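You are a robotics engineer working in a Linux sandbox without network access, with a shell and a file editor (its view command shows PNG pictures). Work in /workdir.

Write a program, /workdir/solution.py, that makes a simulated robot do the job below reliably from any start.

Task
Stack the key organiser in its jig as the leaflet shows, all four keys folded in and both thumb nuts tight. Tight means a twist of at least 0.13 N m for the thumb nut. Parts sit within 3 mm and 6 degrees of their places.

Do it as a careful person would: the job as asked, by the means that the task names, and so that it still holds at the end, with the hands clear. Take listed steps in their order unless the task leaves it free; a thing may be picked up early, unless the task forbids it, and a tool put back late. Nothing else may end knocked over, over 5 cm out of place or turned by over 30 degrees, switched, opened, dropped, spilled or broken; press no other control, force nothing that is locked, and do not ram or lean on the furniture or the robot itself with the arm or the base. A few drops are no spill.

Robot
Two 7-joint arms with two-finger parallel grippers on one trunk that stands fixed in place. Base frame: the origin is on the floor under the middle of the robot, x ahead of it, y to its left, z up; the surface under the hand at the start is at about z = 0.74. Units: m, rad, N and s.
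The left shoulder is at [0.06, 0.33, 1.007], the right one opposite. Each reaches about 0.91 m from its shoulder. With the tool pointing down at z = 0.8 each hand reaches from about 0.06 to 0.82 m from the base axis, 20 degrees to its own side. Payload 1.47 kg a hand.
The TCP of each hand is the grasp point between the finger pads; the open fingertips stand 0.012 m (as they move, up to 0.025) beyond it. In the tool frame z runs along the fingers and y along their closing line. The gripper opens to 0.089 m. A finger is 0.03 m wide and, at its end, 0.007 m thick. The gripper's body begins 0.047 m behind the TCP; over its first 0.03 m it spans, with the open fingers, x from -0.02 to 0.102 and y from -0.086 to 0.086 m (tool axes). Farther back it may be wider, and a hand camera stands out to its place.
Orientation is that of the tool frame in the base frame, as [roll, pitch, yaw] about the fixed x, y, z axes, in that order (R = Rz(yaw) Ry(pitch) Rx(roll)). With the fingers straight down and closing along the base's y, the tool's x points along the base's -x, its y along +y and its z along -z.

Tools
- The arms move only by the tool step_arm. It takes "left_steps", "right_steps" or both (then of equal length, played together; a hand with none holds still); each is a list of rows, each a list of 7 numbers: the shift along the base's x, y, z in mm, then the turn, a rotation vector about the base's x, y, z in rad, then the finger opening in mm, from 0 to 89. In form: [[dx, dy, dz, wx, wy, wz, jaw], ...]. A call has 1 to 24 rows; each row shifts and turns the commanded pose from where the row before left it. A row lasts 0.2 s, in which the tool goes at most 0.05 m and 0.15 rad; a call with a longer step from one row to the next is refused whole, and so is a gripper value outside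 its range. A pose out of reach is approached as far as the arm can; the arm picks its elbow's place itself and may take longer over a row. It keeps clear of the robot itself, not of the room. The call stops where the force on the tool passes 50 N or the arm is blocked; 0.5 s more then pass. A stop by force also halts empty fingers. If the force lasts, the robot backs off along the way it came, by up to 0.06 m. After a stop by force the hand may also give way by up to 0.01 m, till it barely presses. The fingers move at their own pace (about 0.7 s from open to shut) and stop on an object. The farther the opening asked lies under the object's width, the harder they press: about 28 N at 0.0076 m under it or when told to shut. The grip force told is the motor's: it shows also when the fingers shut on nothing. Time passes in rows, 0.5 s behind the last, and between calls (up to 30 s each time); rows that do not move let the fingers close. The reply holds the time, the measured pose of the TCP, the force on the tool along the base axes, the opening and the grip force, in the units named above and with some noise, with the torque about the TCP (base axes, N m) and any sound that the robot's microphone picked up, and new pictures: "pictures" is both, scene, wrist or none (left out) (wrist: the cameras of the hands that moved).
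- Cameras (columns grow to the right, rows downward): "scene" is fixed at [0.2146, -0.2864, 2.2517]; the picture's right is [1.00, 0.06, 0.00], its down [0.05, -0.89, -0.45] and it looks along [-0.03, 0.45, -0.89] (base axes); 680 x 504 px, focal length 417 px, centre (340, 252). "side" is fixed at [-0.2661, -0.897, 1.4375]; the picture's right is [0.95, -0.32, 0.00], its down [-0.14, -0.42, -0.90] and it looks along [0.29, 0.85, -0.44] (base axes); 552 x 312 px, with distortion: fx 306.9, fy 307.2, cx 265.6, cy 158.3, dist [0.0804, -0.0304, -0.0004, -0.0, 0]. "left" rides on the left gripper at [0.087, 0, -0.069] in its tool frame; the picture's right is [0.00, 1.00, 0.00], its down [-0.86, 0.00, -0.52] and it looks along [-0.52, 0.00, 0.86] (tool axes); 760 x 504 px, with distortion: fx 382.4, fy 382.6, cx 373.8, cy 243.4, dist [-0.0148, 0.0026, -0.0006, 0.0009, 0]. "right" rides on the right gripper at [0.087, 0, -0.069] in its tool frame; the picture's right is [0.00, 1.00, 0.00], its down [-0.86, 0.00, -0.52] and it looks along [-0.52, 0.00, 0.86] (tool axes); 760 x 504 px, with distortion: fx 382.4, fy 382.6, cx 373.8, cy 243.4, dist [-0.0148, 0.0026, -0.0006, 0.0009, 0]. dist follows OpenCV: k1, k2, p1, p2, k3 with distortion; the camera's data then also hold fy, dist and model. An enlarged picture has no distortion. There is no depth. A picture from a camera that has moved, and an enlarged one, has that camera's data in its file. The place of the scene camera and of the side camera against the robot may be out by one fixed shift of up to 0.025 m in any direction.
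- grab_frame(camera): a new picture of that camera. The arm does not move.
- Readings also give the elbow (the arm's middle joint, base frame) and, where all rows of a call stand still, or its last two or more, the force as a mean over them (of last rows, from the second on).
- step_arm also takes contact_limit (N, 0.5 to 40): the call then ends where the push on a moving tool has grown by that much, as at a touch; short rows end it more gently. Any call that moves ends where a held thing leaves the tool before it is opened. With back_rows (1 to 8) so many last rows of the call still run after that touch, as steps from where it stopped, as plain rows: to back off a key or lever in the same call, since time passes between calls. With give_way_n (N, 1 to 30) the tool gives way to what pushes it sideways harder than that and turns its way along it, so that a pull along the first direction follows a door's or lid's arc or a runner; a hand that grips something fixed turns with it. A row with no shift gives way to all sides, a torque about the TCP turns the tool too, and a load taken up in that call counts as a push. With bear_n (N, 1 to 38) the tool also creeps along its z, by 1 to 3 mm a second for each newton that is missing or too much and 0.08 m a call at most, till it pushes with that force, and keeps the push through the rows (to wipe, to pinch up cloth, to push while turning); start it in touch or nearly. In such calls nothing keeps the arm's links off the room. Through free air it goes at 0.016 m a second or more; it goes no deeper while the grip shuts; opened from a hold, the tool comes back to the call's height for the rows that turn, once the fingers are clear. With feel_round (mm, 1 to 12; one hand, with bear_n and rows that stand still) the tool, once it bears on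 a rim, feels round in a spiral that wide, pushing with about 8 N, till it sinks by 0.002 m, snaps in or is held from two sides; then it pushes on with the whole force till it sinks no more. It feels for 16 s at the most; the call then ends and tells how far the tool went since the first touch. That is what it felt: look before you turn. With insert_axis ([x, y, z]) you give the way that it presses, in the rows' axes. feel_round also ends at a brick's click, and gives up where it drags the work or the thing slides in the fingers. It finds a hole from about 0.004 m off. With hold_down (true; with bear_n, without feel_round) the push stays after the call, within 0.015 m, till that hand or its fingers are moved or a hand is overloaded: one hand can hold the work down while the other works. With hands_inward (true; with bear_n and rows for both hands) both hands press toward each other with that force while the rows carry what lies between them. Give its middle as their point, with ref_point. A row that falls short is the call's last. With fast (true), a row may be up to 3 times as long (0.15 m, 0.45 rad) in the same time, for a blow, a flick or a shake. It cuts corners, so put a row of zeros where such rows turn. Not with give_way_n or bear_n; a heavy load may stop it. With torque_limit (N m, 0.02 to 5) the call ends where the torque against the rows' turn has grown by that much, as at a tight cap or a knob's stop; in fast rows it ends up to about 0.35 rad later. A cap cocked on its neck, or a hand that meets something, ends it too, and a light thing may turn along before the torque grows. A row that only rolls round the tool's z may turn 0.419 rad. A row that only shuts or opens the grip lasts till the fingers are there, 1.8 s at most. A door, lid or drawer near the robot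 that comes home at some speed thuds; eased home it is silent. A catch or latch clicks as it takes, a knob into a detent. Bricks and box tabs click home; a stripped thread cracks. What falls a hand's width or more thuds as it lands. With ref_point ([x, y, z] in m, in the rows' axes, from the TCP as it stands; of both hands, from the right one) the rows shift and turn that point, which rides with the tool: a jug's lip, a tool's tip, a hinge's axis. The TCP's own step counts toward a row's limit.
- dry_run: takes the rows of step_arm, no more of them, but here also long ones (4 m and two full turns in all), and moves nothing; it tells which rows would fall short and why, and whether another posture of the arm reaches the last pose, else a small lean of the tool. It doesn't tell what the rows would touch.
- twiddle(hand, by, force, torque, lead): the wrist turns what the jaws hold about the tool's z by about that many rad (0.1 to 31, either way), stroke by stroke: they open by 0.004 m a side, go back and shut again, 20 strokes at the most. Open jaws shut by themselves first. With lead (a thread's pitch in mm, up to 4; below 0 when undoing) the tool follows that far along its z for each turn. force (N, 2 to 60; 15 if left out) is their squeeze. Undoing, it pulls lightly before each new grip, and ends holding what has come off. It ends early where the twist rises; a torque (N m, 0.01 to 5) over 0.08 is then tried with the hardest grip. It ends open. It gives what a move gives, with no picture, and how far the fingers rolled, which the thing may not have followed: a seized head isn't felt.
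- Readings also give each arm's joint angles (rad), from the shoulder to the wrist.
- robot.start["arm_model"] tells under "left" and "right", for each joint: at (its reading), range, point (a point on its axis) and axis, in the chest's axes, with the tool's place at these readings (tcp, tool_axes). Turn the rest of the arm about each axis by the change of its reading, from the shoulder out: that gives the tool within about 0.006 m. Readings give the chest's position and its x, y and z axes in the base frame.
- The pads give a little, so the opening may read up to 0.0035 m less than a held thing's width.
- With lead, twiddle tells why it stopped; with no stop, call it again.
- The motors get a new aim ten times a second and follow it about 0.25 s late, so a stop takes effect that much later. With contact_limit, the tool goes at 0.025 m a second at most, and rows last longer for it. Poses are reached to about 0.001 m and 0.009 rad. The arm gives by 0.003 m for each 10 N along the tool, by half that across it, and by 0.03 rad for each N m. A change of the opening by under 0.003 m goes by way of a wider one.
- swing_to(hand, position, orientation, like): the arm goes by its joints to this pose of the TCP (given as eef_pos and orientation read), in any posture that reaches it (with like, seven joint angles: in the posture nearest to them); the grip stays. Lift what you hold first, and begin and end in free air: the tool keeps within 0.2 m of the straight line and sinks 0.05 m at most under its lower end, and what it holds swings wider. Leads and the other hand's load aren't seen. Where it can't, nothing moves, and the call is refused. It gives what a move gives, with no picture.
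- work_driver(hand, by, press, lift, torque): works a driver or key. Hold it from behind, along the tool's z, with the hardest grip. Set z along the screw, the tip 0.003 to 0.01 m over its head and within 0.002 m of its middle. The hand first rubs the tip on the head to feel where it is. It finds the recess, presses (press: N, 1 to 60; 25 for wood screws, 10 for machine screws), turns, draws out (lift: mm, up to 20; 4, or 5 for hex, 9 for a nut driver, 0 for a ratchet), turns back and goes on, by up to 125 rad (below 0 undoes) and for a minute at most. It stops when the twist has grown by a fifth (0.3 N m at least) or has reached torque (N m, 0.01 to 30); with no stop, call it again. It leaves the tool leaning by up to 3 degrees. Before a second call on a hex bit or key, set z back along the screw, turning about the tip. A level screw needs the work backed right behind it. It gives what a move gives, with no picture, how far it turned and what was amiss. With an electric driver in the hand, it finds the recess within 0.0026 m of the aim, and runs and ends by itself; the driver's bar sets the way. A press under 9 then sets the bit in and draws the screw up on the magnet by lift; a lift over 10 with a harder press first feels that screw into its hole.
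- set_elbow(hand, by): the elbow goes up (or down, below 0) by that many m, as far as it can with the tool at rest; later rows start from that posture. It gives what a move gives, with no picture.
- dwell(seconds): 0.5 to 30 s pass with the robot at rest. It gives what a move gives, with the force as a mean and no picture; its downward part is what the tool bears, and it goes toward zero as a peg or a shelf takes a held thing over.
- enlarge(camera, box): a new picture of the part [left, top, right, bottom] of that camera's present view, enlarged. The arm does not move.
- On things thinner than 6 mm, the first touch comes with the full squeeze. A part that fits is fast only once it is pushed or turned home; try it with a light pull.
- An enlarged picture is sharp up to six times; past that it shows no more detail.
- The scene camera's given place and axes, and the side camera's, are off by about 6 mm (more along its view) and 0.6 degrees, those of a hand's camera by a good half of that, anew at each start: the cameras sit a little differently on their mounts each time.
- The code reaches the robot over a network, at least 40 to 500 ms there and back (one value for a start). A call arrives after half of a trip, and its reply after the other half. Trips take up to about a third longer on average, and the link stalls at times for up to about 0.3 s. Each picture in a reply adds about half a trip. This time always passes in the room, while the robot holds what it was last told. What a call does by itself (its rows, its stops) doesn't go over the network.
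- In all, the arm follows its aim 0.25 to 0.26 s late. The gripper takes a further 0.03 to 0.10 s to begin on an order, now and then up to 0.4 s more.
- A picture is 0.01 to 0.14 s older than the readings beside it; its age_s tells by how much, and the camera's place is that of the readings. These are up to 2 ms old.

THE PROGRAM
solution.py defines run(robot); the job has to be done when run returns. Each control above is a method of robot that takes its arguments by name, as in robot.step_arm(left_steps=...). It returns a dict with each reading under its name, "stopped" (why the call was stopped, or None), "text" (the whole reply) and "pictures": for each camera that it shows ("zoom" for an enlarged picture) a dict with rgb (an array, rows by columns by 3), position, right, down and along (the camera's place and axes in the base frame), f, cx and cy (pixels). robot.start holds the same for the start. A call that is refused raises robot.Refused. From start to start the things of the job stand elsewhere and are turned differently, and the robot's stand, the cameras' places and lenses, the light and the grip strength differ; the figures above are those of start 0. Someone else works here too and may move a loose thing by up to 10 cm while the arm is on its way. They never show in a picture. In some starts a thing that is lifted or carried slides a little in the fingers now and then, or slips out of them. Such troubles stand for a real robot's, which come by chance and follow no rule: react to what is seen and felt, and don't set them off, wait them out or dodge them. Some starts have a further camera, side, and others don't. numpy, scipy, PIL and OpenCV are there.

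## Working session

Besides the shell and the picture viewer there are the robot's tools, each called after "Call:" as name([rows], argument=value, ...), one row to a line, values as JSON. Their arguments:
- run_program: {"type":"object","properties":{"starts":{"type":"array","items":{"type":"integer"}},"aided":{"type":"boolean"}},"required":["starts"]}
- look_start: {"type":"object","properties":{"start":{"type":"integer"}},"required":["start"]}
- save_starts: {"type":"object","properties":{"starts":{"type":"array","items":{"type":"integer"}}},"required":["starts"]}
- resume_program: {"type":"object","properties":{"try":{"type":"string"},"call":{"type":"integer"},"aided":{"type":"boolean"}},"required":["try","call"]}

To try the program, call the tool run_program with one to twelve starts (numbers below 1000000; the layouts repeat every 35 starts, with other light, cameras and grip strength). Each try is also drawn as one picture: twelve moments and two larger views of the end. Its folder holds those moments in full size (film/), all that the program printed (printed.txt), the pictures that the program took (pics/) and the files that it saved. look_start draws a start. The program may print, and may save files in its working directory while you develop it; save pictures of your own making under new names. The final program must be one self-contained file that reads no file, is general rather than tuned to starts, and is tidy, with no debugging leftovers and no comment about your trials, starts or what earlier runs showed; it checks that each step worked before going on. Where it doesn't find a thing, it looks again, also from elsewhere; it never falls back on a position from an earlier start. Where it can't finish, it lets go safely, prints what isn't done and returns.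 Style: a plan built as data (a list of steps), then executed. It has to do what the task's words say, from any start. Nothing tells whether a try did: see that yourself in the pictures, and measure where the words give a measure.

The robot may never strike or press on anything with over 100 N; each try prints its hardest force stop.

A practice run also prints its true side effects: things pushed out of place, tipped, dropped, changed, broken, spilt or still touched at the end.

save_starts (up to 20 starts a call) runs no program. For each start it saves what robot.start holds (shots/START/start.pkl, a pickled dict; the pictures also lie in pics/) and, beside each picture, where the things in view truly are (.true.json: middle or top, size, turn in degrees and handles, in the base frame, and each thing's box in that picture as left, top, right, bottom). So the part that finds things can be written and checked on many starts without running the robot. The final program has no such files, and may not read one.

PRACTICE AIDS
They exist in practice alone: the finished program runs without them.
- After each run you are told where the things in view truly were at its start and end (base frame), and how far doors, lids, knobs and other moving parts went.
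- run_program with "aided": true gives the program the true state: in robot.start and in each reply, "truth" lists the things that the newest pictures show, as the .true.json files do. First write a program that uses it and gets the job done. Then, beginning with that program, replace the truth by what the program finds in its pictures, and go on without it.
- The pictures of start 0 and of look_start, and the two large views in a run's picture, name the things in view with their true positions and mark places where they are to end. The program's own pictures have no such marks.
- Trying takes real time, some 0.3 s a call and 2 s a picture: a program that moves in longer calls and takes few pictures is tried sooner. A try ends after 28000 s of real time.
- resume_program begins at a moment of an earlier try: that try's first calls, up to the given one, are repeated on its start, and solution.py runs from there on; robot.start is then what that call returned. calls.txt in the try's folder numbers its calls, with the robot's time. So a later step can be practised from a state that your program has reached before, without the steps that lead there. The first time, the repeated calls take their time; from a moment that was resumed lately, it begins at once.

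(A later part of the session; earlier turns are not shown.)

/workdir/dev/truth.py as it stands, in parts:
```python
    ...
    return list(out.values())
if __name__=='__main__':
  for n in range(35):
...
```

```bash
cd /workdir; cut -c1-210 runs/005_start0/printed.txt | head -45; ls runs/005_start0
```

```text
  err [ 0.4  0.6 -0.6] [-0.0006 -0.002  -0.0004]
[{'name': 'red key', 'centre': [0.579, 0.259, 0.758], 'size': [0.052, 0.022, 0.005], 'yaw': -93.0, 'tilt': 0, 'foot_top_z': [0.756, 0.761]}, {'name': 'blue key', 'centre': [0.671, 0.255, 0.758], 'size': [0.052,
  err [-0.2 -0.5 -0.2] [-0.0006 -0.      0.0006]
   fine [-0.4  0.4  0.3] [-0.0006 -0.      0.0006]
   fine [ 0.7  0.2 -0.8] [-0.0006 -0.      0.0006]
   fine [-0.2  0.1  0.5] [-0.0006 -0.      0.0006]
 t 8.0 p [0.6798, 0.0651, 0.8505] o [-3.141, 0.0, -3.141] F [0.1, -0.2, -0.6] T [0.0, 0.03, 0.01] gap 0.089 0.0 q [0.522, 0.848, -0.195, 1.143, 0.159, 1.164, -2.813]
still t 8.7 p [0.6798, 0.0651, 0.8502] o [-3.141, 0.0, -3.141] F [-0.8, -1.6, 0.5] T [0.03, -0.01, 0.0] gap 0.089 0.1 q [0.522, 0.848, -0.195, 1.141, 0.159, 1.164, -2.813]
still t 9.5 p [0.6799, 0.0652, 0.8503] o [-3.141, 0.0, -3.141] F [0.2, 0.3, 0.5] T [-0.01, -0.02, 0.0] gap 0.089 0.1 q [0.522, 0.848, -0.195, 1.143, 0.159, 1.164, -2.813]
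still t 10.2 p [0.6798, 0.0652, 0.8503] o [-3.141, 0.0, -3.141] F [-0.4, 0.7, 0.1] T [-0.03, 0.03, -0.01] gap 0.089 0.0 q [0.522, 0.848, -0.195, 1.143, 0.159, 1.164, -2.813]
still t 11.0 p [0.6798, 0.0652, 0.8502] o [-3.141, 0.0, -3.141] F [0.3, 0.9, -0.2] T [0.03, 0.0, 0.01] gap 0.089 0.1 q [0.522, 0.848, -0.195, 1.143, 0.159, 1.164, -2.813]
still t 11.8 p [0.6798, 0.0652, 0.8502] o [-3.141, 0.0, -3.141] F [-0.1, 0.4, -0.2] T [0.0, 0.0, -0.01] gap 0.089 0.1 q [0.522, 0.848, -0.195, 1.143, 0.159, 1.164, -2.813]
still t 12.5 p [0.6799, 0.0652, 0.8503] o [-3.141, 0.0, -3.141] F [-0.3, 0.8, 0.6] T [-0.01, 0.01, 0.0] gap 0.089 0.2 q [0.522, 0.848, -0.195, 1.143, 0.159, 1.164, -2.813]
dwell t 13.6 p [0.6799, 0.0652, 0.8503] o [-3.141, 0.0, -3.141] F [-0.8, 0.5, 0.1] T [-0.03, -0.04, -0.02] gap 0.089 0.1 q [0.522, 0.848, -0.195, 1.143, 0.159, 1.164, -2.813]
dwell t 14.7 p [0.6798, 0.0651, 0.8503] o [-3.141, 0.0, -3.141] F [1.1, -0.8, 0.7] T [0.01, 0.01, 0.0] gap 0.089 0.1 q [0.522, 0.848, -0.195, 1.143, 0.159, 1.164, -2.813]
dwell t 15.8 p [0.6798, 0.0652, 0.8503] o [-3.141, 0.0, -3.141] F [0.3, 0.4, -0.4] T [0.01, -0.04, -0.01] gap 0.089 0.0 q [0.522, 0.848, -0.195, 1.143, 0.159, 1.164, -2.813]
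x+.3 t 16.6 p [0.6799, 0.0652, 0.8503] o [-3.141, 0.0, -3.141] F [0.5, -0.1, 0.2] T [0.01, -0.01, 0.0] gap 0.089 0.1 q [0.522, 0.848, -0.195, 1.143, 0.159, 1.164, -2.813]
x+.3 t 17.4 p [0.6807, 0.0657, 0.8503] o [-3.141, 0.0, -3.141] F [-0.7, 0.5, -0.2] T [0.0, 0.0, -0.02] gap 0.089 0.0 q [0.52, 0.853, -0.195, 1.134, 0.159, 1.168, -2.813]
x+.3 t 18.1 p [0.6807, 0.0656, 0.8504] o [-3.141, 0.0, -3.141] F [0.2, -1.0, 1.2] T [0.04, 0.02, 0.0] gap 0.089 0.1 q [0.52, 0.853, -0.195, 1.134, 0.159, 1.168, -2.813]
x+.3 t 18.9 p [0.6807, 0.0656, 0.8504] o [-3.141, 0.0, -3.141] F [-0.1, 0.2, -1.2] T [-0.01, -0.01, -0.01] gap 0.089 0.1 q [0.52, 0.853, -0.195, 1.134, 0.159, 1.168, -2.813]
x+.3 t 19.7 p [0.6807, 0.0656, 0.8504] o [-3.141, 0.0, -3.141] F [-0.7, -1.0, -0.2] T [-0.05, 0.0, -0.01] gap 0.089 0.1 q [0.52, 0.853, -0.195, 1.134, 0.159, 1.168, -2.813]
x+.3 t 20.4 p [0.6813, 0.0657, 0.8503] o [-3.141, 0.0, -3.141] F [-0.7, 0.2, -0.1] T [-0.01, -0.03, 0.0] gap 0.089 0.0 q [0.518, 0.857, -0.194, 1.129, 0.159, 1.171, -2.813]
  err [ 0.7 -0.9 -0.9] [-0.003  -0.0004  0.0018]
   fine [ 0.1 -0.1  0.7] [ 0.005  -0.0006 -0.0012]
   fine [-0.4  0.6  1.1] [-0.003  -0.0016 -0.0022]
   fine [ 0.4  0.8 -1.5] [-0.003  -0.0006 -0.0022]
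 t 26.1 p [0.6804, 0.1108, 0.8285] o [-3.141, -0.003, -1.573] F [0.5, 0.7, -0.1] T [0.0, -0.01, -0.01] gap 0.089 0.1 q [0.661, 0.853, -0.494, 1.279, 0.415, 1.107, -1.445]
  err [-0.7  0.9  0.5] [0.004  0.0046 0.0048]
   fine [ 1.2 -2.   0.4] [-0.     -0.0036 -0.0052]
   fine [-0.9  0.5 -0.7] [-0.005  -0.0006 -0.0012]
 t 29.6 p [0.6241, 0.2725, 0.8193] o [-3.141, -0.005, -1.572] F [0.0, 1.0, 0.0] T [-0.02, -0.01, 0.04] gap 0.089 0.1 q [0.595, 0.574, -0.571, 1.801, 0.396, 0.88, -1.731]
  err [-1.   0.1  1. ] [ 0.0036 -0.002   0.0036]
   fine [0.8 0.2 0.1] [ 0.0036 -0.002   0.0056]
   fine [-0.2  1.   0.2] [-0.0036 -0.003  -0.0016]
 t 34.5 p [0.6248, 0.273, 0.8202] o [-3.138, 0.003, 3.14] F [-0.3, 0.4, -0.2] T [-0.05, -0.07, 0.0] gap 0.089 0.0 q [0.122, 0.496, -0.024, 1.813, 0.021, 0.831, -3.058]
60 t 35.9 p [0.6254, 0.2715, 0.82] o [-3.136, 0.003, 3.14] F [0.1, 0.5, -0.1] T [-0.01, 0.03, -0.01] gap 0.06 0.1 q [0.122, 0.497, -0.024, 1.81, 0.023, 0.831, -3.058]
40 t 37.0 p [0.6254, 0.2715, 0.82] o [-3.136, 0.003, 3.14] F [0.2, 0.0, 0.6] T [-0.04, 0.02, -0.02] gap 0.0397 0.0 q [0.122, 0.497, -0.024, 1.81, 0.023, 0.831, -3.058]
30 t 38.1 p [0.6254, 0.2715, 0.82] o [-3.136, 0.003, 3.14] F [0.1, -0.6, -0.7] T [0.02, 0.02, 0.02] gap 0.0299 0.0 q [0.122, 0.497, -0.024, 1.81, 0.023, 0.831, -3.058]
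22 t 39.2 p [0.6254, 0.2715, 0.82] o [-3.136, 0.003, 3.14] F [0.2, -1.0, -0.3] T [0.06, 0.01, 0.0] gap 0.0218 0.1 q [0.122, 0.497, -0.024, 1.81, 0.023, 0.831, -3.058]
18 t 40.5 p [0.6254, 0.2715, 0.82] o [-3.136, 0.003, 3.14] F [-0.2, 0.8, 0.4] T [0.02, 0.02, 0.02] gap 0.018 0.1 q [0.122, 0.497, -0.024, 1.81, 0.023, 0.831, -3.058]
0 t 41.6 p [0.6254, 0.2715, 0.82] o [-3.136, 0.003, 3.14] F [0.1, -0.5, 0.1] T [-0.03, -0.01, 0.01] gap 0.0001 21.8 q [0.122, 0.497, -0.024, 1.81, 0.023, 0.831, -3.058]
  err [-9.1 60.3 -4.1] [ 0.0016  0.004  -0.0016]
Traceback (most recent call last):
calls.txt
film
film.png
log.pkl
pics
printed.txt
s00_jig0.png
s01_jig0z.png
s02_postL.png
s03_jig90.png
s04_jig90z.png
s05_key90.png
s06_key90z.png
s07_key0.png
s08_key0z.png
s09_jaw60.png
s10_jaw40.png
s11_jaw30.png
s12_jaw22.png
s13_jaw18.png
s14_jaw0.png
solution.py
```

```bash
cd /workdir && cat > dev/mont.py <<'EOF'
import sys,cv2,numpy as np,os
def mont(files,cols,out='/workdir/dev/v.png',w=760,h=504,label=True):
    ims=[]
    for f in files:
        im=cv2.imread(f) if isinstance(f,str) else f
        sc=min(w/im.shape[1],h/im.shape[0])
        im=cv2.resize(im,None,fx=sc,fy=sc,interpolation=cv2.INTER_AREA if sc<1 else cv2.INTER_CUBIC)
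        c=np.zeros((h,w,3),np.uint8); c[:im.shape[0],:im.shape[1]]=im[:h,:w]
        if label and isinstance(f,str): cv2.putText(c,os.path.basename(f)[:-4],(4,16),0,0.55,(0,255,255),1,cv2.LINE_AA)
        ims.append(c)
    while len(ims)%cols: ims.append(np.zeros((h,w,3),np.uint8))
    cv2.imwrite(out,np.vstack([np.hstack(ims[i:i+cols]) for i in range(0,len(ims),cols)]))
if __name__=='__main__':
    cols=int(sys.argv[1]); w=int(sys.argv[2])
    mont(sys.argv[3:],cols,w=w,h=int(w*504/760))
EOF
cd runs/005_start0; python3 ../../dev/mont.py 3 660 s00* s01* s02* s03* s04* s05* s06* s07* s08*
```

```text
(no output)
```

View /workdir/dev/v.png

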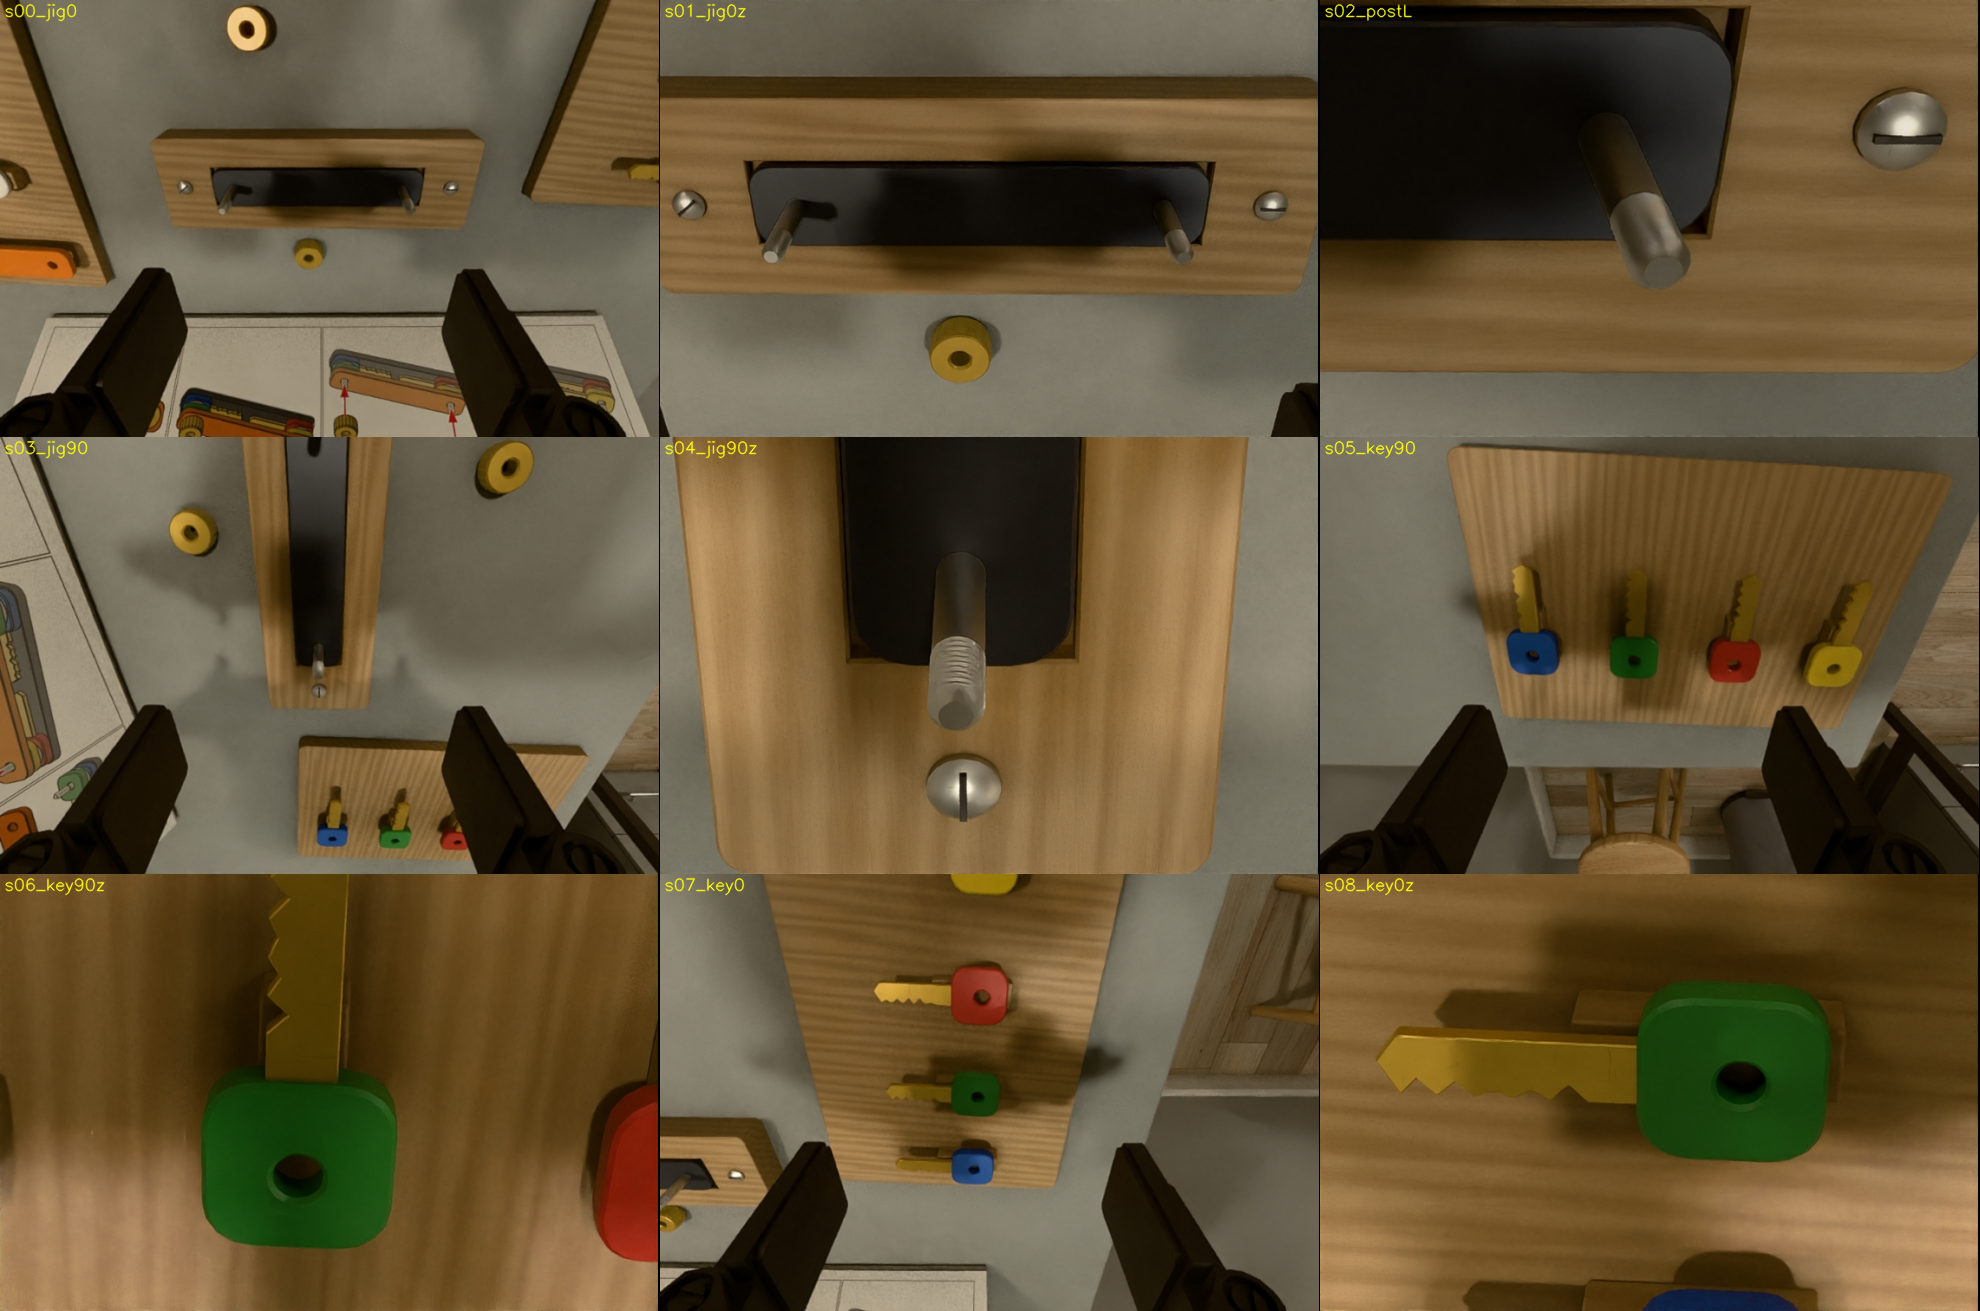

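```bash
cd /workdir/runs/005_start0; python3 - <<'EOF'
import cv2,numpy as np,sys
sys.path.insert(0,'/workdir/dev')
from mont import mont
ims=[]
for f in ['s09_jaw60','s10_jaw40','s12_jaw22','s14_jaw0']:
    im=cv2.imread(f+'.png'); im=(255*(im/255.)**0.55).astype(np.uint8); ims.append(im)
mont(ims,2)
EOF
python3 - <<'EOF'
import pickle,numpy as np
s=pickle.load(open('/workdir/shots/0/start.pkl','rb'))
for side in ('left','right'):
    m=s['arm_model'][side]; P=np.array(m['point']); print(np.linalg.norm(P[3]-P[1]),np.linalg.norm(P[5]-P[3]),P[6]-P[5],np.array(m['tcp'])-P[5])
EOF
```

```text
0.29764792960811937 0.35123469361667564 [ 0.0695 -0.0307 -0.097 ] [ 0.0695 -0.0307 -0.2468]
0.2976400846660275 0.35113863359077985 [ 0.069   0.0322 -0.0969] [ 0.0692  0.0323 -0.2467]
```

View /workdir/dev/v.png

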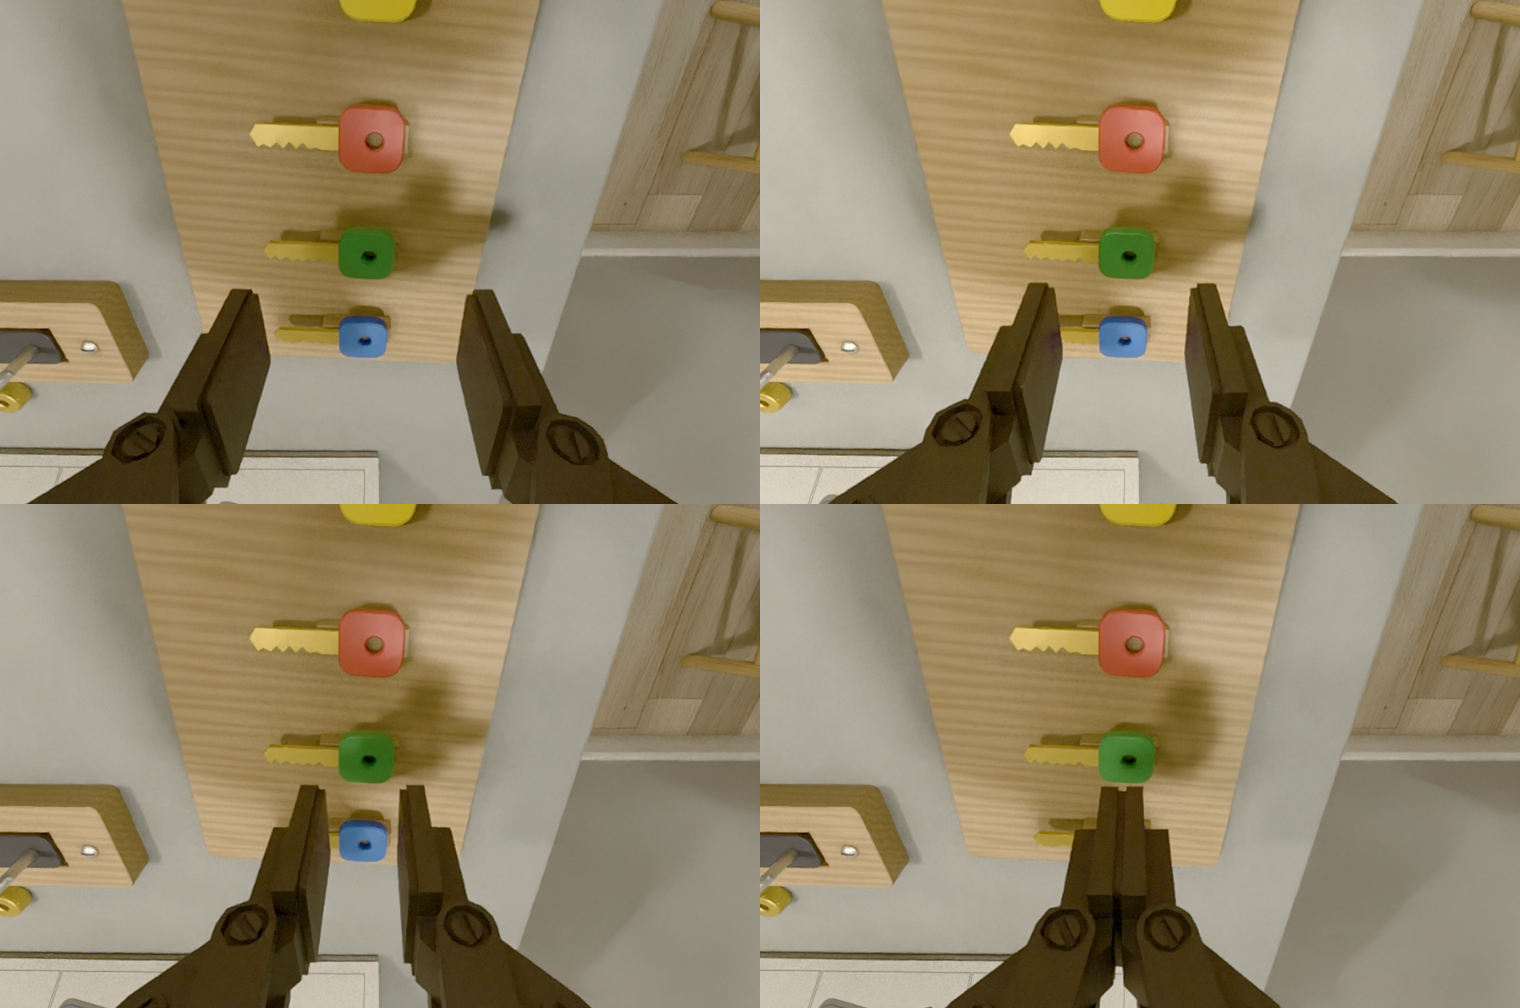

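```bash
cd /workdir && cat > dev/lib0.py <<'EOF'
import numpy as np, pickle, cv2
from scipy.spatial.transform import Rotation as Rot
np.set_printoptions(suppress=True,linewidth=200)
DOWN=np.diag([-1.,1,-1])
def Rz(a): return Rot.from_euler('z',a).as_matrix()
def RV(v): return Rot.from_rotvec(v).as_matrix()
def VR(R): return Rot.from_matrix(R).as_rotvec()
LOG=[]
ST={}
class Arm:
    def __init__(s,robot,side):
        s.robot=robot; s.side=side; ST.setdefault('r',robot.start); s.jaw=89; s.yaw=0.; s.sync()
        s.yaw=np.arctan2(-s.R[0,1],s.R[1,1])
    def sync(s): s.cp=s.p; s.cR=s.R
    @property
    def r(s): return ST['r']
    @property
    def p(s): return np.array(s.r[s.side+'_eef_pos'])
    @property
    def R(s): return Rot.from_euler('xyz',s.r[s.side+'_orientation']).as_matrix()
    @property
    def F(s): return np.array(s.r[s.side+'_wrist_force'])
    def rows(s,rows,**k):
        ST['r']=s.robot.step_arm(**{s.side+'_steps':[[float(x) for x in r] for r in rows]},**k)
        for r in rows:
            s.cp=s.cp+np.array(r[:3])/1000; s.cR=RV(r[3:6])@s.cR
        if s.r['stopped']: print('STOPPED',s.r['stopped']); s.sync()
        elif np.linalg.norm(s.cp-s.p)>0.006: print('SHORT',s.cp,s.p); s.sync()
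        return s.r
    def say(s,tag=''):
        r=s.r
        print(tag,'t',r['clock'],'p',r[s.side+'_eef_pos'],'o',r[s.side+'_orientation'],'F',r[s.side+'_wrist_force'],'T',r[s.side+'_wrist_torque'],'gap',r[s.side+'_finger_gap'],r[s.side+'_gripper_force'],'j7',r[s.side+'_joint angles'][6])
    def go(s,p,yaw=None,jaw=None,tilt=None,step=40,tip=0.,**k):
        "tilt: rotvec in tool axes; tip: p is the point tip along tool z"
        if jaw is not None: s.jaw=jaw
        if yaw is None: yaw=s.yaw
        Rt=Rz(yaw)@DOWN
        if tilt is not None: Rt=Rt@RV(tilt)
        p=np.array(p)-Rt[:,2]*tip
        dy=yaw-s.yaw
        d=(p-s.cp)*1000
        w2=VR(Rt@(Rz(dy)@s.cR).T)
        n=int(max(1,np.ceil(np.linalg.norm(d)/step),np.ceil(np.hypot(dy,np.linalg.norm(w2))/0.14)))
        rows=[];Rp=s.cR
        for i in range(1,n+1):
            Rn=Rz(dy*(i/n-1))@RV(w2*i/n)@Rz(dy)@s.cR
            rows.append([*(d/n),*VR(Rn@Rp.T),s.jaw]);Rp=Rn
        for i in range(0,n,24):
            if s.rows(rows[i:i+24],**k)['stopped']: break
        s.yaw=yaw
        return np.round((s.p-p)*1000,2),np.round(VR(s.R@Rt.T),4)
    def grip(s,jaw):
        s.jaw=jaw; s.rows([[0,0,0,0,0,0,jaw]])
    def shot(s,tag,at=None,zoom=3):
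        if at is None:
            r=s.robot.grab_frame(camera=s.side); pic=r['pictures'][s.side]
        else:
            c=s.R.T@(np.array(at)-s.p)-[0.087,0,-0.069]
            x,y,z=c[1],c@[-0.856,0,-0.517],c@[-0.517,0,0.856]
            u,v=373.8+382.4*x/z,243.4+382.4*y/z
            w,h=380/zoom,252/zoom
            u=np.clip(u,w,760-w);v=np.clip(v,h,504-h)
            r=s.robot.enlarge(camera=s.side,box=[int(u-w),int(v-h),int(u+w),int(v+h)]); pic=r['pictures']['zoom']
        if s.side+'_eef_pos' in r: ST['r']=r
        LOG.append(dict(tag=tag,side=s.side,p=s.p,R=s.R,pic=pic,gap=s.r[s.side+'_finger_gap'],truth=r.get('truth')))
        cv2.imwrite(f's{len(LOG)-1:02d}_{tag}.png',pic['rgb'][...,::-1])
        pickle.dump(LOG,open('log.pkl','wb'))
        return r
def tr(r,name):
    return [(t['centre'],t['yaw'],t['tilt']) for t in r.get('truth') or [] if t['name']==name]
EOF
cat dev/lib0.py > solution.py; cat >> solution.py <<'EOF'
def run(robot):
    R=Arm(robot,'right'); L=Arm(robot,'left')
    R.go([0.35,-0.40,1.05])
    L.go([0.68,0.11,0.86],np.pi/2)
    for i in range(14):
        print('dz',*L.go([0.68,0.11,0.86-0.001*i]),L.r['left_joint angles'])
    for i in range(10):
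        print('dx',*L.go([0.68+0.0004*i,0.11,0.846]),L.r['left_joint angles'])
    for i in range(6):
        L.go([0.68,0.11,0.86]); print('rep',*L.go([0.68,0.11,0.84]),L.r['left_joint angles'])
    for j in (0,20,30,45):
        L.go([0.55,0.10,0.80],jaw=j)
        L.go([0.55,0.10,0.775]); L.say('above')
        L.go([0.55,0.10,0.755],step=1,contact_limit=3); L.say('touch %d'%j)
        L.rows([[0,0,0,0,0,0,j]]*3); L.say('  rest')
        for k in range(4):
            L.rows([[0,0,0.6,0,0,0,j]]+[[0,0,0,0,0,0,j]]*3); L.say('  up')
    # lean test with the blue key
    yaw=np.radians(87)
    u=np.array([-np.sin(np.radians(-3)),np.cos(np.radians(-3)),0])
    head=np.array([0.671,0.255,0.758])+0.015*u
    tl=[np.radians(10),0,0]
    L.go([0.6,0.2,0.85],jaw=36)
    L.go(head+[0,0,0.03],yaw,tilt=tl,tip=0.020); print('tool z',L.R[:,2]); L.shot('pre',head,3)
    L.go(head,yaw,tilt=tl,tip=0.020,step=5,contact_limit=5); L.say('down'); L.shot('down',head,3)
    L.grip(0); L.say('grip'); print(tr(L.shot('grip',head,3),'blue key'))
    L.go(head+[0,0,0.03],yaw,tilt=tl,tip=0.020,step=5); L.say('up'); print(tr(L.shot('up',head+[0,0,0.03],3),'blue key'))
    ST['r']=robot.dwell(seconds=20); L.say('later'); print(tr(L.shot('later',head+[0,0,0.03],3),'blue key'))
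    print(L.r['text'])
EOF
```

```text
(no output)
```

Call:
run_program(starts=[0], aided=true)

```text
start 0: the program ran to its end; ended at 112 s after 81 calls; force stops 0; side effects: key blue is still touched; picture: runs/006_start0/film.png
truly, at the start (base frame, m): red key middle [0.579, 0.259, 0.758], turned -93.0 degrees; blue key middle [0.671, 0.255, 0.758], turned -93.0 degrees; yellow key middle [0.533, 0.261, 0.758], turned -93.0 degrees; green key middle [0.625, 0.257, 0.758], turned -93.0 degrees; white spacer middle [0.677, -0.113, 0.757], turned -93.0 degrees; white spacer middle [0.673, -0.173, 0.757], turned -93.0 degrees; orange top bar middle [0.731, -0.146, 0.758], turned -93.0 degrees; thumb nut middle [0.735, 0.059, 0.745], turned -5.0 degrees; thumb nut middle [0.605, 0.034, 0.745], turned -11.0 degrees; ribbed beech board middle [0.665, -0.143, 0.748], turned -93.0 degrees; camera middle [0.605, -0.355, 0.781], turned -90.0 degrees; bottom bar middle [0.68, 0.065, 0.768], turned -90.0 degrees; ribbed beech board middle [0.602, 0.258, 0.748], turned -93.0 degrees; microphone middle [0.77, -0.285, 0.82], turned -90.0 degrees
truly, at the end (base frame, m): red key middle [0.579, 0.259, 0.758], turned -93.0 degrees; blue key middle [0.67, 0.255, 0.79], turned -93.0 degrees; yellow key middle [0.533, 0.261, 0.758], turned -93.0 degrees; green key middle [0.625, 0.257, 0.758], turned -93.0 degrees; white spacer middle [0.677, -0.113, 0.757], turned -93.0 degrees; white spacer middle [0.673, -0.173, 0.757], turned -93.0 degrees; orange top bar middle [0.731, -0.146, 0.758], turned -93.0 degrees; thumb nut middle [0.735, 0.059, 0.745], turned -5.0 degrees; thumb nut middle [0.605, 0.034, 0.745], turned -11.0 degrees; ribbed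 beech board middle [0.602, 0.258, 0.748], turned -93.0 degrees; bottom bar middle [0.68, 0.065, 0.768], turned -90.0 degrees; leaflet middle [0.891, 0.068, 0.873], turned -89.0 degrees; camera middle [0.605, -0.355, 0.781], turned -90.0 degrees; ribbed beech board middle [0.665, -0.143, 0.748], turned -93.0 degrees
0.02, -0.01] gap 0.0449 0.1 j7 -1.274
STOPPED stopped in row 13 (left hand): the force on the tool changed by as much as was asked; the commanded pose now lies on the row's line, as far along as the tool got
touch 45 t 74.9 p [0.551, 0.1003, 0.7637] o [-3.141, 0.002, -1.569] F [-0.5, -0.2, 0.0] T [0.0, 0.02, -0.01] gap 0.0449 0.1 j7 -1.279
  rest t 76.1 p [0.551, 0.1003, 0.7637] o [-3.141, 0.002, -1.569] F [-0.3, -0.3, 0.2] T [-0.01, 0.01, -0.02] gap 0.0449 0.4 j7 -1.279
  up t 77.4 p [0.551, 0.1004, 0.7646] o [-3.141, 0.002, -1.569] F [0.8, -0.1, -0.7] T [-0.02, 0.0, 0.03] gap 0.0449 0.1 j7 -1.278
  up t 78.8 p [0.551, 0.1003, 0.7646] o [-3.141, 0.002, -1.569] F [-0.1, -0.6, 0.3] T [-0.02, 0.02, -0.01] gap 0.0449 0.0 j7 -1.278
  up t 80.2 p [0.551, 0.1004, 0.7646] o [-3.141, 0.002, -1.569] F [-0.6, -0.3, 0.0] T [-0.01, -0.04, -0.01] gap 0.0449 0.2 j7 -1.278
  up t 81.5 p [0.5504, 0.1004, 0.766] o [-3.141, 0.002, -1.569] F [-0.5, 0.3, 0.8] T [0.01, 0.01, -0.01] gap 0.0449 0.0 j7 -1.278
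tool z [ 0.16935693 -0.01214957 -0.98547989]
down t 87.7 p [0.6675, 0.2702, 0.7764] o [-2.971, -0.003, -1.623] F [0.1, -0.3, 0.1] T [-0.01, 0.02, -0.01] gap 0.0359 0.1 j7 -1.716
grip t 88.7 p [0.6677, 0.2701, 0.7767] o [-2.971, -0.003, -1.623] F [1.0, 0.2, 0.2] T [0.03, 0.01, 0.03] gap 0.0223 28.2 j7 -1.716
[([0.67, 0.255, 0.759], -93.0, 2)]
up t 90.8 p [0.6675, 0.2707, 0.8082] o [-2.971, -0.003, -1.623] F [-0.1, -0.5, 1.0] T [-0.01, 0.01, 0.01] gap 0.0223 28.0 j7 -1.695
[([0.67, 0.255, 0.79], -93.0, 2)]
later t 111.5 p [0.6676, 0.2705, 0.808] o [-2.971, -0.003, -1.623] F [-0.1, 0.0, -1.3] T [0.01, 0.01, 0.02] gap 0.0223 27.7 j7 -1.695
[([0.67, 0.255, 0.79], -93.0, 2)]
clock: 111.5
left_eef_pos: [0.6676, 0.2705, 0.808]
left_orientation: [-2.971, -0.003, -1.623]
left_wrist_force: [-0.1, 0.0, -1.3]
left_mean force: [0.04, -0.04, -0.08]
left_wrist_torque: [0.01, 0.01, 0.02]
left_finger_gap: 0.0223
left_gripper_force: 27.7
left_joint angles: [0.367, 0.576, -0.297, 1.808, 0.26, 0.621, -1.695]
left_elbow: [0.2542, 0.2728, 1.224]
right_eef_pos: [0.3504, -0.3994, 1.0493]
right_orientation: [-3.141, 0.002, -3.142]
right_wrist_force: [0.0, -0.6, -0.7]
right_mean force: [0.02, -0.02, 0.02]
right_wrist_torque: [0.0, 0.01, -0.01]
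right_finger_gap: 0.0889
right_gripper_force: 0.1
right_joint angles: [0.4, -0.712, -0.45, 2.346, -0.29, 1.459, -3.06]
right_elbow: [-0.0728, -0.4121, 1.2597]
chest position: [-0.0002, 0.0, 1.0069]
chest axes: [[1.0, 0.0, 0.0], [0.0, 1.0, 0.0], [0.0, 0.0, 1.0]]
```

```bash
cd /workdir; d=$(ls -d runs/* | tail -1); cut -c1-200 $d/printed.txt | head -75; cd $d; python3 ../../dev/mont.py 3 600 s0*.png
```

```text
dz [-2.8 -1.  -2.2] [ 0.      0.0006 -0.0002] [0.534, 0.768, -0.288, 1.274, 0.222, 1.129, -1.342]
dz [-1.6  0.1 -0.7] [-0.002   0.0006 -0.0002] [0.531, 0.77, -0.288, 1.271, 0.222, 1.131, -1.344]
dz [-1.6  0.1 -1.2] [ 0.      0.0006 -0.0002] [0.531, 0.771, -0.288, 1.271, 0.222, 1.127, -1.344]
dz [-1.7  0.2 -1.1] [ 0.      0.0006 -0.0002] [0.531, 0.773, -0.286, 1.272, 0.222, 1.126, -1.344]
dz [-0.6  0.4 -1.4] [ 0.      0.0006 -0.0002] [0.529, 0.778, -0.286, 1.267, 0.222, 1.126, -1.344]
dz [-0.7  0.4 -0.1] [ 0.      0.0006 -0.0002] [0.529, 0.777, -0.286, 1.269, 0.222, 1.126, -1.344]
dz [-0.8  0.3 -0.2] [ 0.      0.0006 -0.0002] [0.529, 0.778, -0.286, 1.269, 0.222, 1.124, -1.344]
dz [-0.9  0.2 -0.4] [ 0.      0.0006 -0.0002] [0.529, 0.78, -0.284, 1.271, 0.222, 1.121, -1.346]
dz [-1.2  1.4 -0.6] [ 0.      0.0006 -0.0002] [0.529, 0.778, -0.284, 1.276, 0.222, 1.117, -1.347]
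dz [-0.7  0.7 -0.6] [ 0.      0.0006 -0.0002] [0.552, 0.787, -0.321, 1.272, 0.251, 1.121, -1.36]
dz [-0.7  0.5 -1.1] [ 0.      0.0006 -0.0002] [0.552, 0.789, -0.319, 1.274, 0.251, 1.117, -1.36]
dz [-0.8  0.6 -1.1] [ 0.      0.0006 -0.0002] [0.552, 0.791, -0.319, 1.274, 0.251, 1.115, -1.361]
dz [-0.7  0.6  0.1] [ 0.      0.0006 -0.0002] [0.552, 0.789, -0.319, 1.274, 0.251, 1.115, -1.361]
dz [-0.6  0.7  0. ] [ 0.      0.0006 -0.0002] [0.552, 0.791, -0.318, 1.276, 0.251, 1.114, -1.361]
dx [-0.8  0.6  0.1] [ 0.      0.0006 -0.0002] [0.552, 0.792, -0.318, 1.278, 0.251, 1.11, -1.361]
dx [-1.2  0.7  0.2] [ 0.      0.0006 -0.0002] [0.552, 0.792, -0.318, 1.278, 0.251, 1.11, -1.361]
dx [-0.3  0.6  0.1] [-0.002   0.0006 -0.0002] [0.548, 0.796, -0.318, 1.271, 0.251, 1.114, -1.361]
dx [-0.8  0.8 -0.2] [ 0.      0.0006 -0.0002] [0.548, 0.796, -0.318, 1.271, 0.251, 1.114, -1.361]
dx [-0.3  0.8 -0.1] [-0.002   0.0006 -0.0002] [0.546, 0.799, -0.316, 1.264, 0.251, 1.115, -1.361]
dx [-0.9  0.8 -1.3] [ 0.      0.0006 -0.0002] [0.546, 0.801, -0.316, 1.265, 0.251, 1.114, -1.361]
dx [-0.4  0.9 -1. ] [ 0.      0.0006 -0.0002] [0.545, 0.805, -0.316, 1.258, 0.253, 1.117, -1.361]
dx [-0.8  0.8 -1. ] [ 0.      0.0006 -0.0002] [0.545, 0.805, -0.316, 1.258, 0.253, 1.115, -1.361]
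dx [-1.2  0.8 -1. ] [ 0.      0.0006 -0.0002] [0.545, 0.805, -0.316, 1.258, 0.253, 1.115, -1.361]
dx [-0.5  0.9 -1.3] [ 0.      0.0006 -0.0002] [0.543, 0.808, -0.316, 1.253, 0.253, 1.119, -1.361]
rep [ 0.5  1.6 -0.1] [ 0.      0.0006 -0.0002] [0.543, 0.801, -0.309, 1.278, 0.248, 1.1, -1.361]
rep [-0.4  1.8 -2.7] [ 0.      0.0006 -0.0002] [0.538, 0.799, -0.3, 1.285, 0.243, 1.093, -1.358]
rep [-1.4  1.7 -1.5] [ 0.      0.0006 -0.0002] [0.536, 0.794, -0.293, 1.29, 0.234, 1.091, -1.354]
rep [-1.2  1.8 -0.2] [-0.     -0.0004 -0.0002] [0.529, 0.792, -0.284, 1.288, 0.229, 1.094, -1.351]
rep [-2.   1.6  0. ] [-0.     -0.0004 -0.0002] [0.552, 0.794, -0.318, 1.292, 0.253, 1.096, -1.363]
rep [-0.5  1.5 -0.1] [-0.     -0.0004 -0.0002] [0.545, 0.798, -0.309, 1.283, 0.248, 1.098, -1.36]
above t 36.9 p [0.5492, 0.0996, 0.774] o [-3.14, -0.003, -1.571] F [0.5, 0.6, -0.5] T [0.0, 0.02, 0.01] gap 0.0 22.0 j7 -1.3
STOPPED stopped in row 13 (left hand): the force on the tool changed by as much as was asked; the commanded pose now lies on the row's line, as far along as the tool got
touch 0 t 40.1 p [0.5486, 0.0998, 0.7645] o [3.142, -0.002, -1.569] F [0.5, 0.6, 1.0] T [0.02, -0.03, 0.02] gap 0.0 23.3 j7 -1.304
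  rest t 41.2 p [0.5499, 0.0998, 0.7643] o [3.142, -0.002, -1.569] F [0.1, -0.1, -0.4] T [-0.01, 0.02, -0.01] gap 0.0 23.3 j7 -1.306
  up t 42.6 p [0.5487, 0.0999, 0.7652] o [3.142, -0.003, -1.569] F [-0.4, -0.9, 0.1] T [0.02, 0.0, -0.01] gap 0.0 22.8 j7 -1.304
  up t 44.0 p [0.5495, 0.1001, 0.7655] o [3.142, -0.003, -1.569] F [1.3, -0.5, 0.0] T [-0.01, -0.01, -0.04] gap 0.0 22.7 j7 -1.304
  up t 45.3 p [0.5496, 0.1001, 0.7666] o [3.142, -0.003, -1.569] F [-0.7, -0.3, -0.3] T [-0.02, 0.01, 0.0] gap 0.0 23.0 j7 -1.304
  up t 46.7 p [0.5496, 0.101, 0.7665] o [3.142, -0.003, -1.569] F [-0.3, -0.3, 0.2] T [0.0, 0.01, 0.01] gap 0.0 22.4 j7 -1.306
above t 48.5 p [0.5522, 0.0997, 0.7751] o [3.14, 0.002, -1.569] F [-0.4, -1.0, 1.5] T [0.03, 0.03, 0.0] gap 0.0199 0.1 j7 -1.288
STOPPED stopped in row 12 (left hand): the force on the tool changed by as much as was asked; the commanded pose now lies on the row's line, as far along as the tool got
touch 20 t 51.4 p [0.5503, 0.1004, 0.7651] o [3.14, 0.002, -1.569] F [0.1, 0.2, -0.2] T [0.02, 0.0, 0.0] gap 0.0199 0.1 j7 -1.293
  rest t 52.6 p [0.5504, 0.1004, 0.7651] o [3.14, 0.002, -1.569] F [0.0, 0.8, 0.6] T [-0.02, 0.02, 0.01] gap 0.0199 0.0 j7 -1.293
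  up t 53.9 p [0.5504, 0.1004, 0.7651] o [3.14, 0.002, -1.569] F [-0.4, 1.1, -0.1] T [0.02, 0.01, -0.01] gap 0.0199 0.1 j7 -1.293
  up t 55.3 p [0.5496, 0.1003, 0.7662] o [3.14, 0.002, -1.569] F [0.4, 0.9, -0.8] T [-0.01, -0.04, 0.02] gap 0.0199 0.0 j7 -1.292
  up t 56.7 p [0.5507, 0.1004, 0.7663] o [3.14, 0.002, -1.569] F [-0.5, -0.1, -0.2] T [-0.05, 0.04, -0.01] gap 0.0199 0.1 j7 -1.292
  up t 58.0 p [0.5507, 0.1007, 0.7672] o [3.14, 0.002, -1.569] F [0.6, -0.4, 0.7] T [-0.02, 0.01, 0.0] gap 0.0199 0.1 j7 -1.292
above t 59.9 p [0.5512, 0.1, 0.7734] o [3.142, 0.002, -1.578] F [-0.2, 0.3, -0.7] T [0.0, -0.02, 0.0] gap 0.0301 0.0 j7 -1.29
STOPPED stopped in row 13 (left hand): the force on the tool changed by as much as was asked; the commanded pose now lies on the row's line, as far along as the tool got
touch 30 t 63.0 p [0.5501, 0.1001, 0.765] o [3.142, 0.002, -1.578] F [-0.4, -0.6, -0.7] T [0.02, 0.0, -0.01] gap 0.0301 0.1 j7 -1.292
  rest t 64.2 p [0.5501, 0.1001, 0.765] o [3.142, 0.002, -1.578] F [-0.1, 0.3, -0.4] T [-0.01, 0.02, 0.0] gap 0.0301 0.1 j7 -1.292
  up t 65.5 p [0.5501, 0.1, 0.7658] o [3.142, 0.002, -1.578] F [-0.3, -0.7, 0.6] T [0.02, 0.0, -0.02] gap 0.0301 0.1 j7 -1.292
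  up t 66.9 p [0.5499, 0.1013, 0.7669] o [3.142, 0.002, -1.578] F [0.1, 0.9, 0.1] T [-0.01, 0.01, 0.01] gap 0.0301 0.1 j7 -1.292
  up t 68.2 p [0.5512, 0.1003, 0.7667] o [3.142, 0.002, -1.578] F [-0.4, 0.0, 0.6] T [-0.01, 0.03, 0.0] gap 0.0301 0.0 j7 -1.292
  up t 69.6 p [0.5512, 0.1003, 0.7667] o [3.142, 0.002, -1.578] F [-0.8, -0.6, -0.8] T [0.02, 0.04, -0.03] gap 0.0301 0.0 j7 -1.292
above t 71.6 p [0.55, 0.1007, 0.7736] o [3.142, 0.002, -1.568] F [-0.4, -0.7, -0.4] T [0.0, 0.02, -0.01] gap 0.0449 0.1 j7 -1.274
STOPPED stopped in row 13 (left hand): the force on the tool changed by as much as was asked; the commanded pose now lies on the row's line, as far along as the tool got
touch 45 t 74.9 p [0.551, 0.1003, 0.7637] o [-3.141, 0.002, -1.569] F [-0.5, -0.2, 0.0] T [0.0, 0.02, -0.01] gap 0.0449 0.1 j7 -1.279
  rest t 76.1 p [0.551, 0.1003, 0.7637] o [-3.141, 0.002, -1.569] F [-0.3, -0.3, 0.2] T [-0.01, 0.01, -0.02] gap 0.0449 0.4 j7 -1.279
  up t 77.4 p [0.551, 0.1004, 0.7646] o [-3.141, 0.002, -1.569] F [0.8, -0.1, -0.7] T [-0.02, 0.0, 0.03] gap 0.0449 0.1 j7 -1.278
  up t 78.8 p [0.551, 0.1003, 0.7646] o [-3.141, 0.002, -1.569] F [-0.1, -0.6, 0.3] T [-0.02, 0.02, -0.01] gap 0.0449 0.0 j7 -1.278
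  up t 80.2 p [0.551, 0.1004, 0.7646] o [-3.141, 0.002, -1.569] F [-0.6, -0.3, 0.0] T [-0.01, -0.04, -0.01] gap 0.0449 0.2 j7 -1.278
  up t 81.5 p [0.5504, 0.1004, 0.766] o [-3.141, 0.002, -1.569] F [-0.5, 0.3, 0.8] T [0.01, 0.01, -0.01] gap 0.0449 0.0 j7 -1.278
tool z [ 0.16935693 -0.01214957 -0.98547989]
down t 87.7 p [0.6675, 0.2702, 0.7764] o [-2.971, -0.003, -1.623] F [0.1, -0.3, 0.1] T [-0.01, 0.02, -0.01] gap 0.0359 0.1 j7 -1.716
grip t 88.7 p [0.6677, 0.2701, 0.7767] o [-2.971, -0.003, -1.623] F [1.0, 0.2, 0.2] T [0.03, 0.01, 0.03] gap 0.0223 28.2 j7 -1.716
[([0.67, 0.255, 0.759], -93.0, 2)]
up t 90.8 p [0.6675, 0.2707, 0.8082] o [-2.971, -0.003, -1.623] F [-0.1, -0.5, 1.0] T [-0.01, 0.01, 0.01] gap 0.0223 28.0 j7 -1.695
[([0.67, 0.255, 0.79], -93.0, 2)]
later t 111.5 p [0.6676, 0.2705, 0.808] o [-2.971, -0.003, -1.623] F [-0.1, 0.0, -1.3] T [0.01, 0.01, 0.02] gap 0.0223 27.7 j7 -1.695
[([0.67, 0.255, 0.79], -93.0, 2)]
clock: 111.5
left_eef_pos: [0.6676, 0.2705, 0.808]
left_orientation: [-2.971, -0.003, -1.623]
left_wrist_force: [-0.1, 0.0, -1.3]
left_mean force: [0.04, -0.04, -0.08]
```

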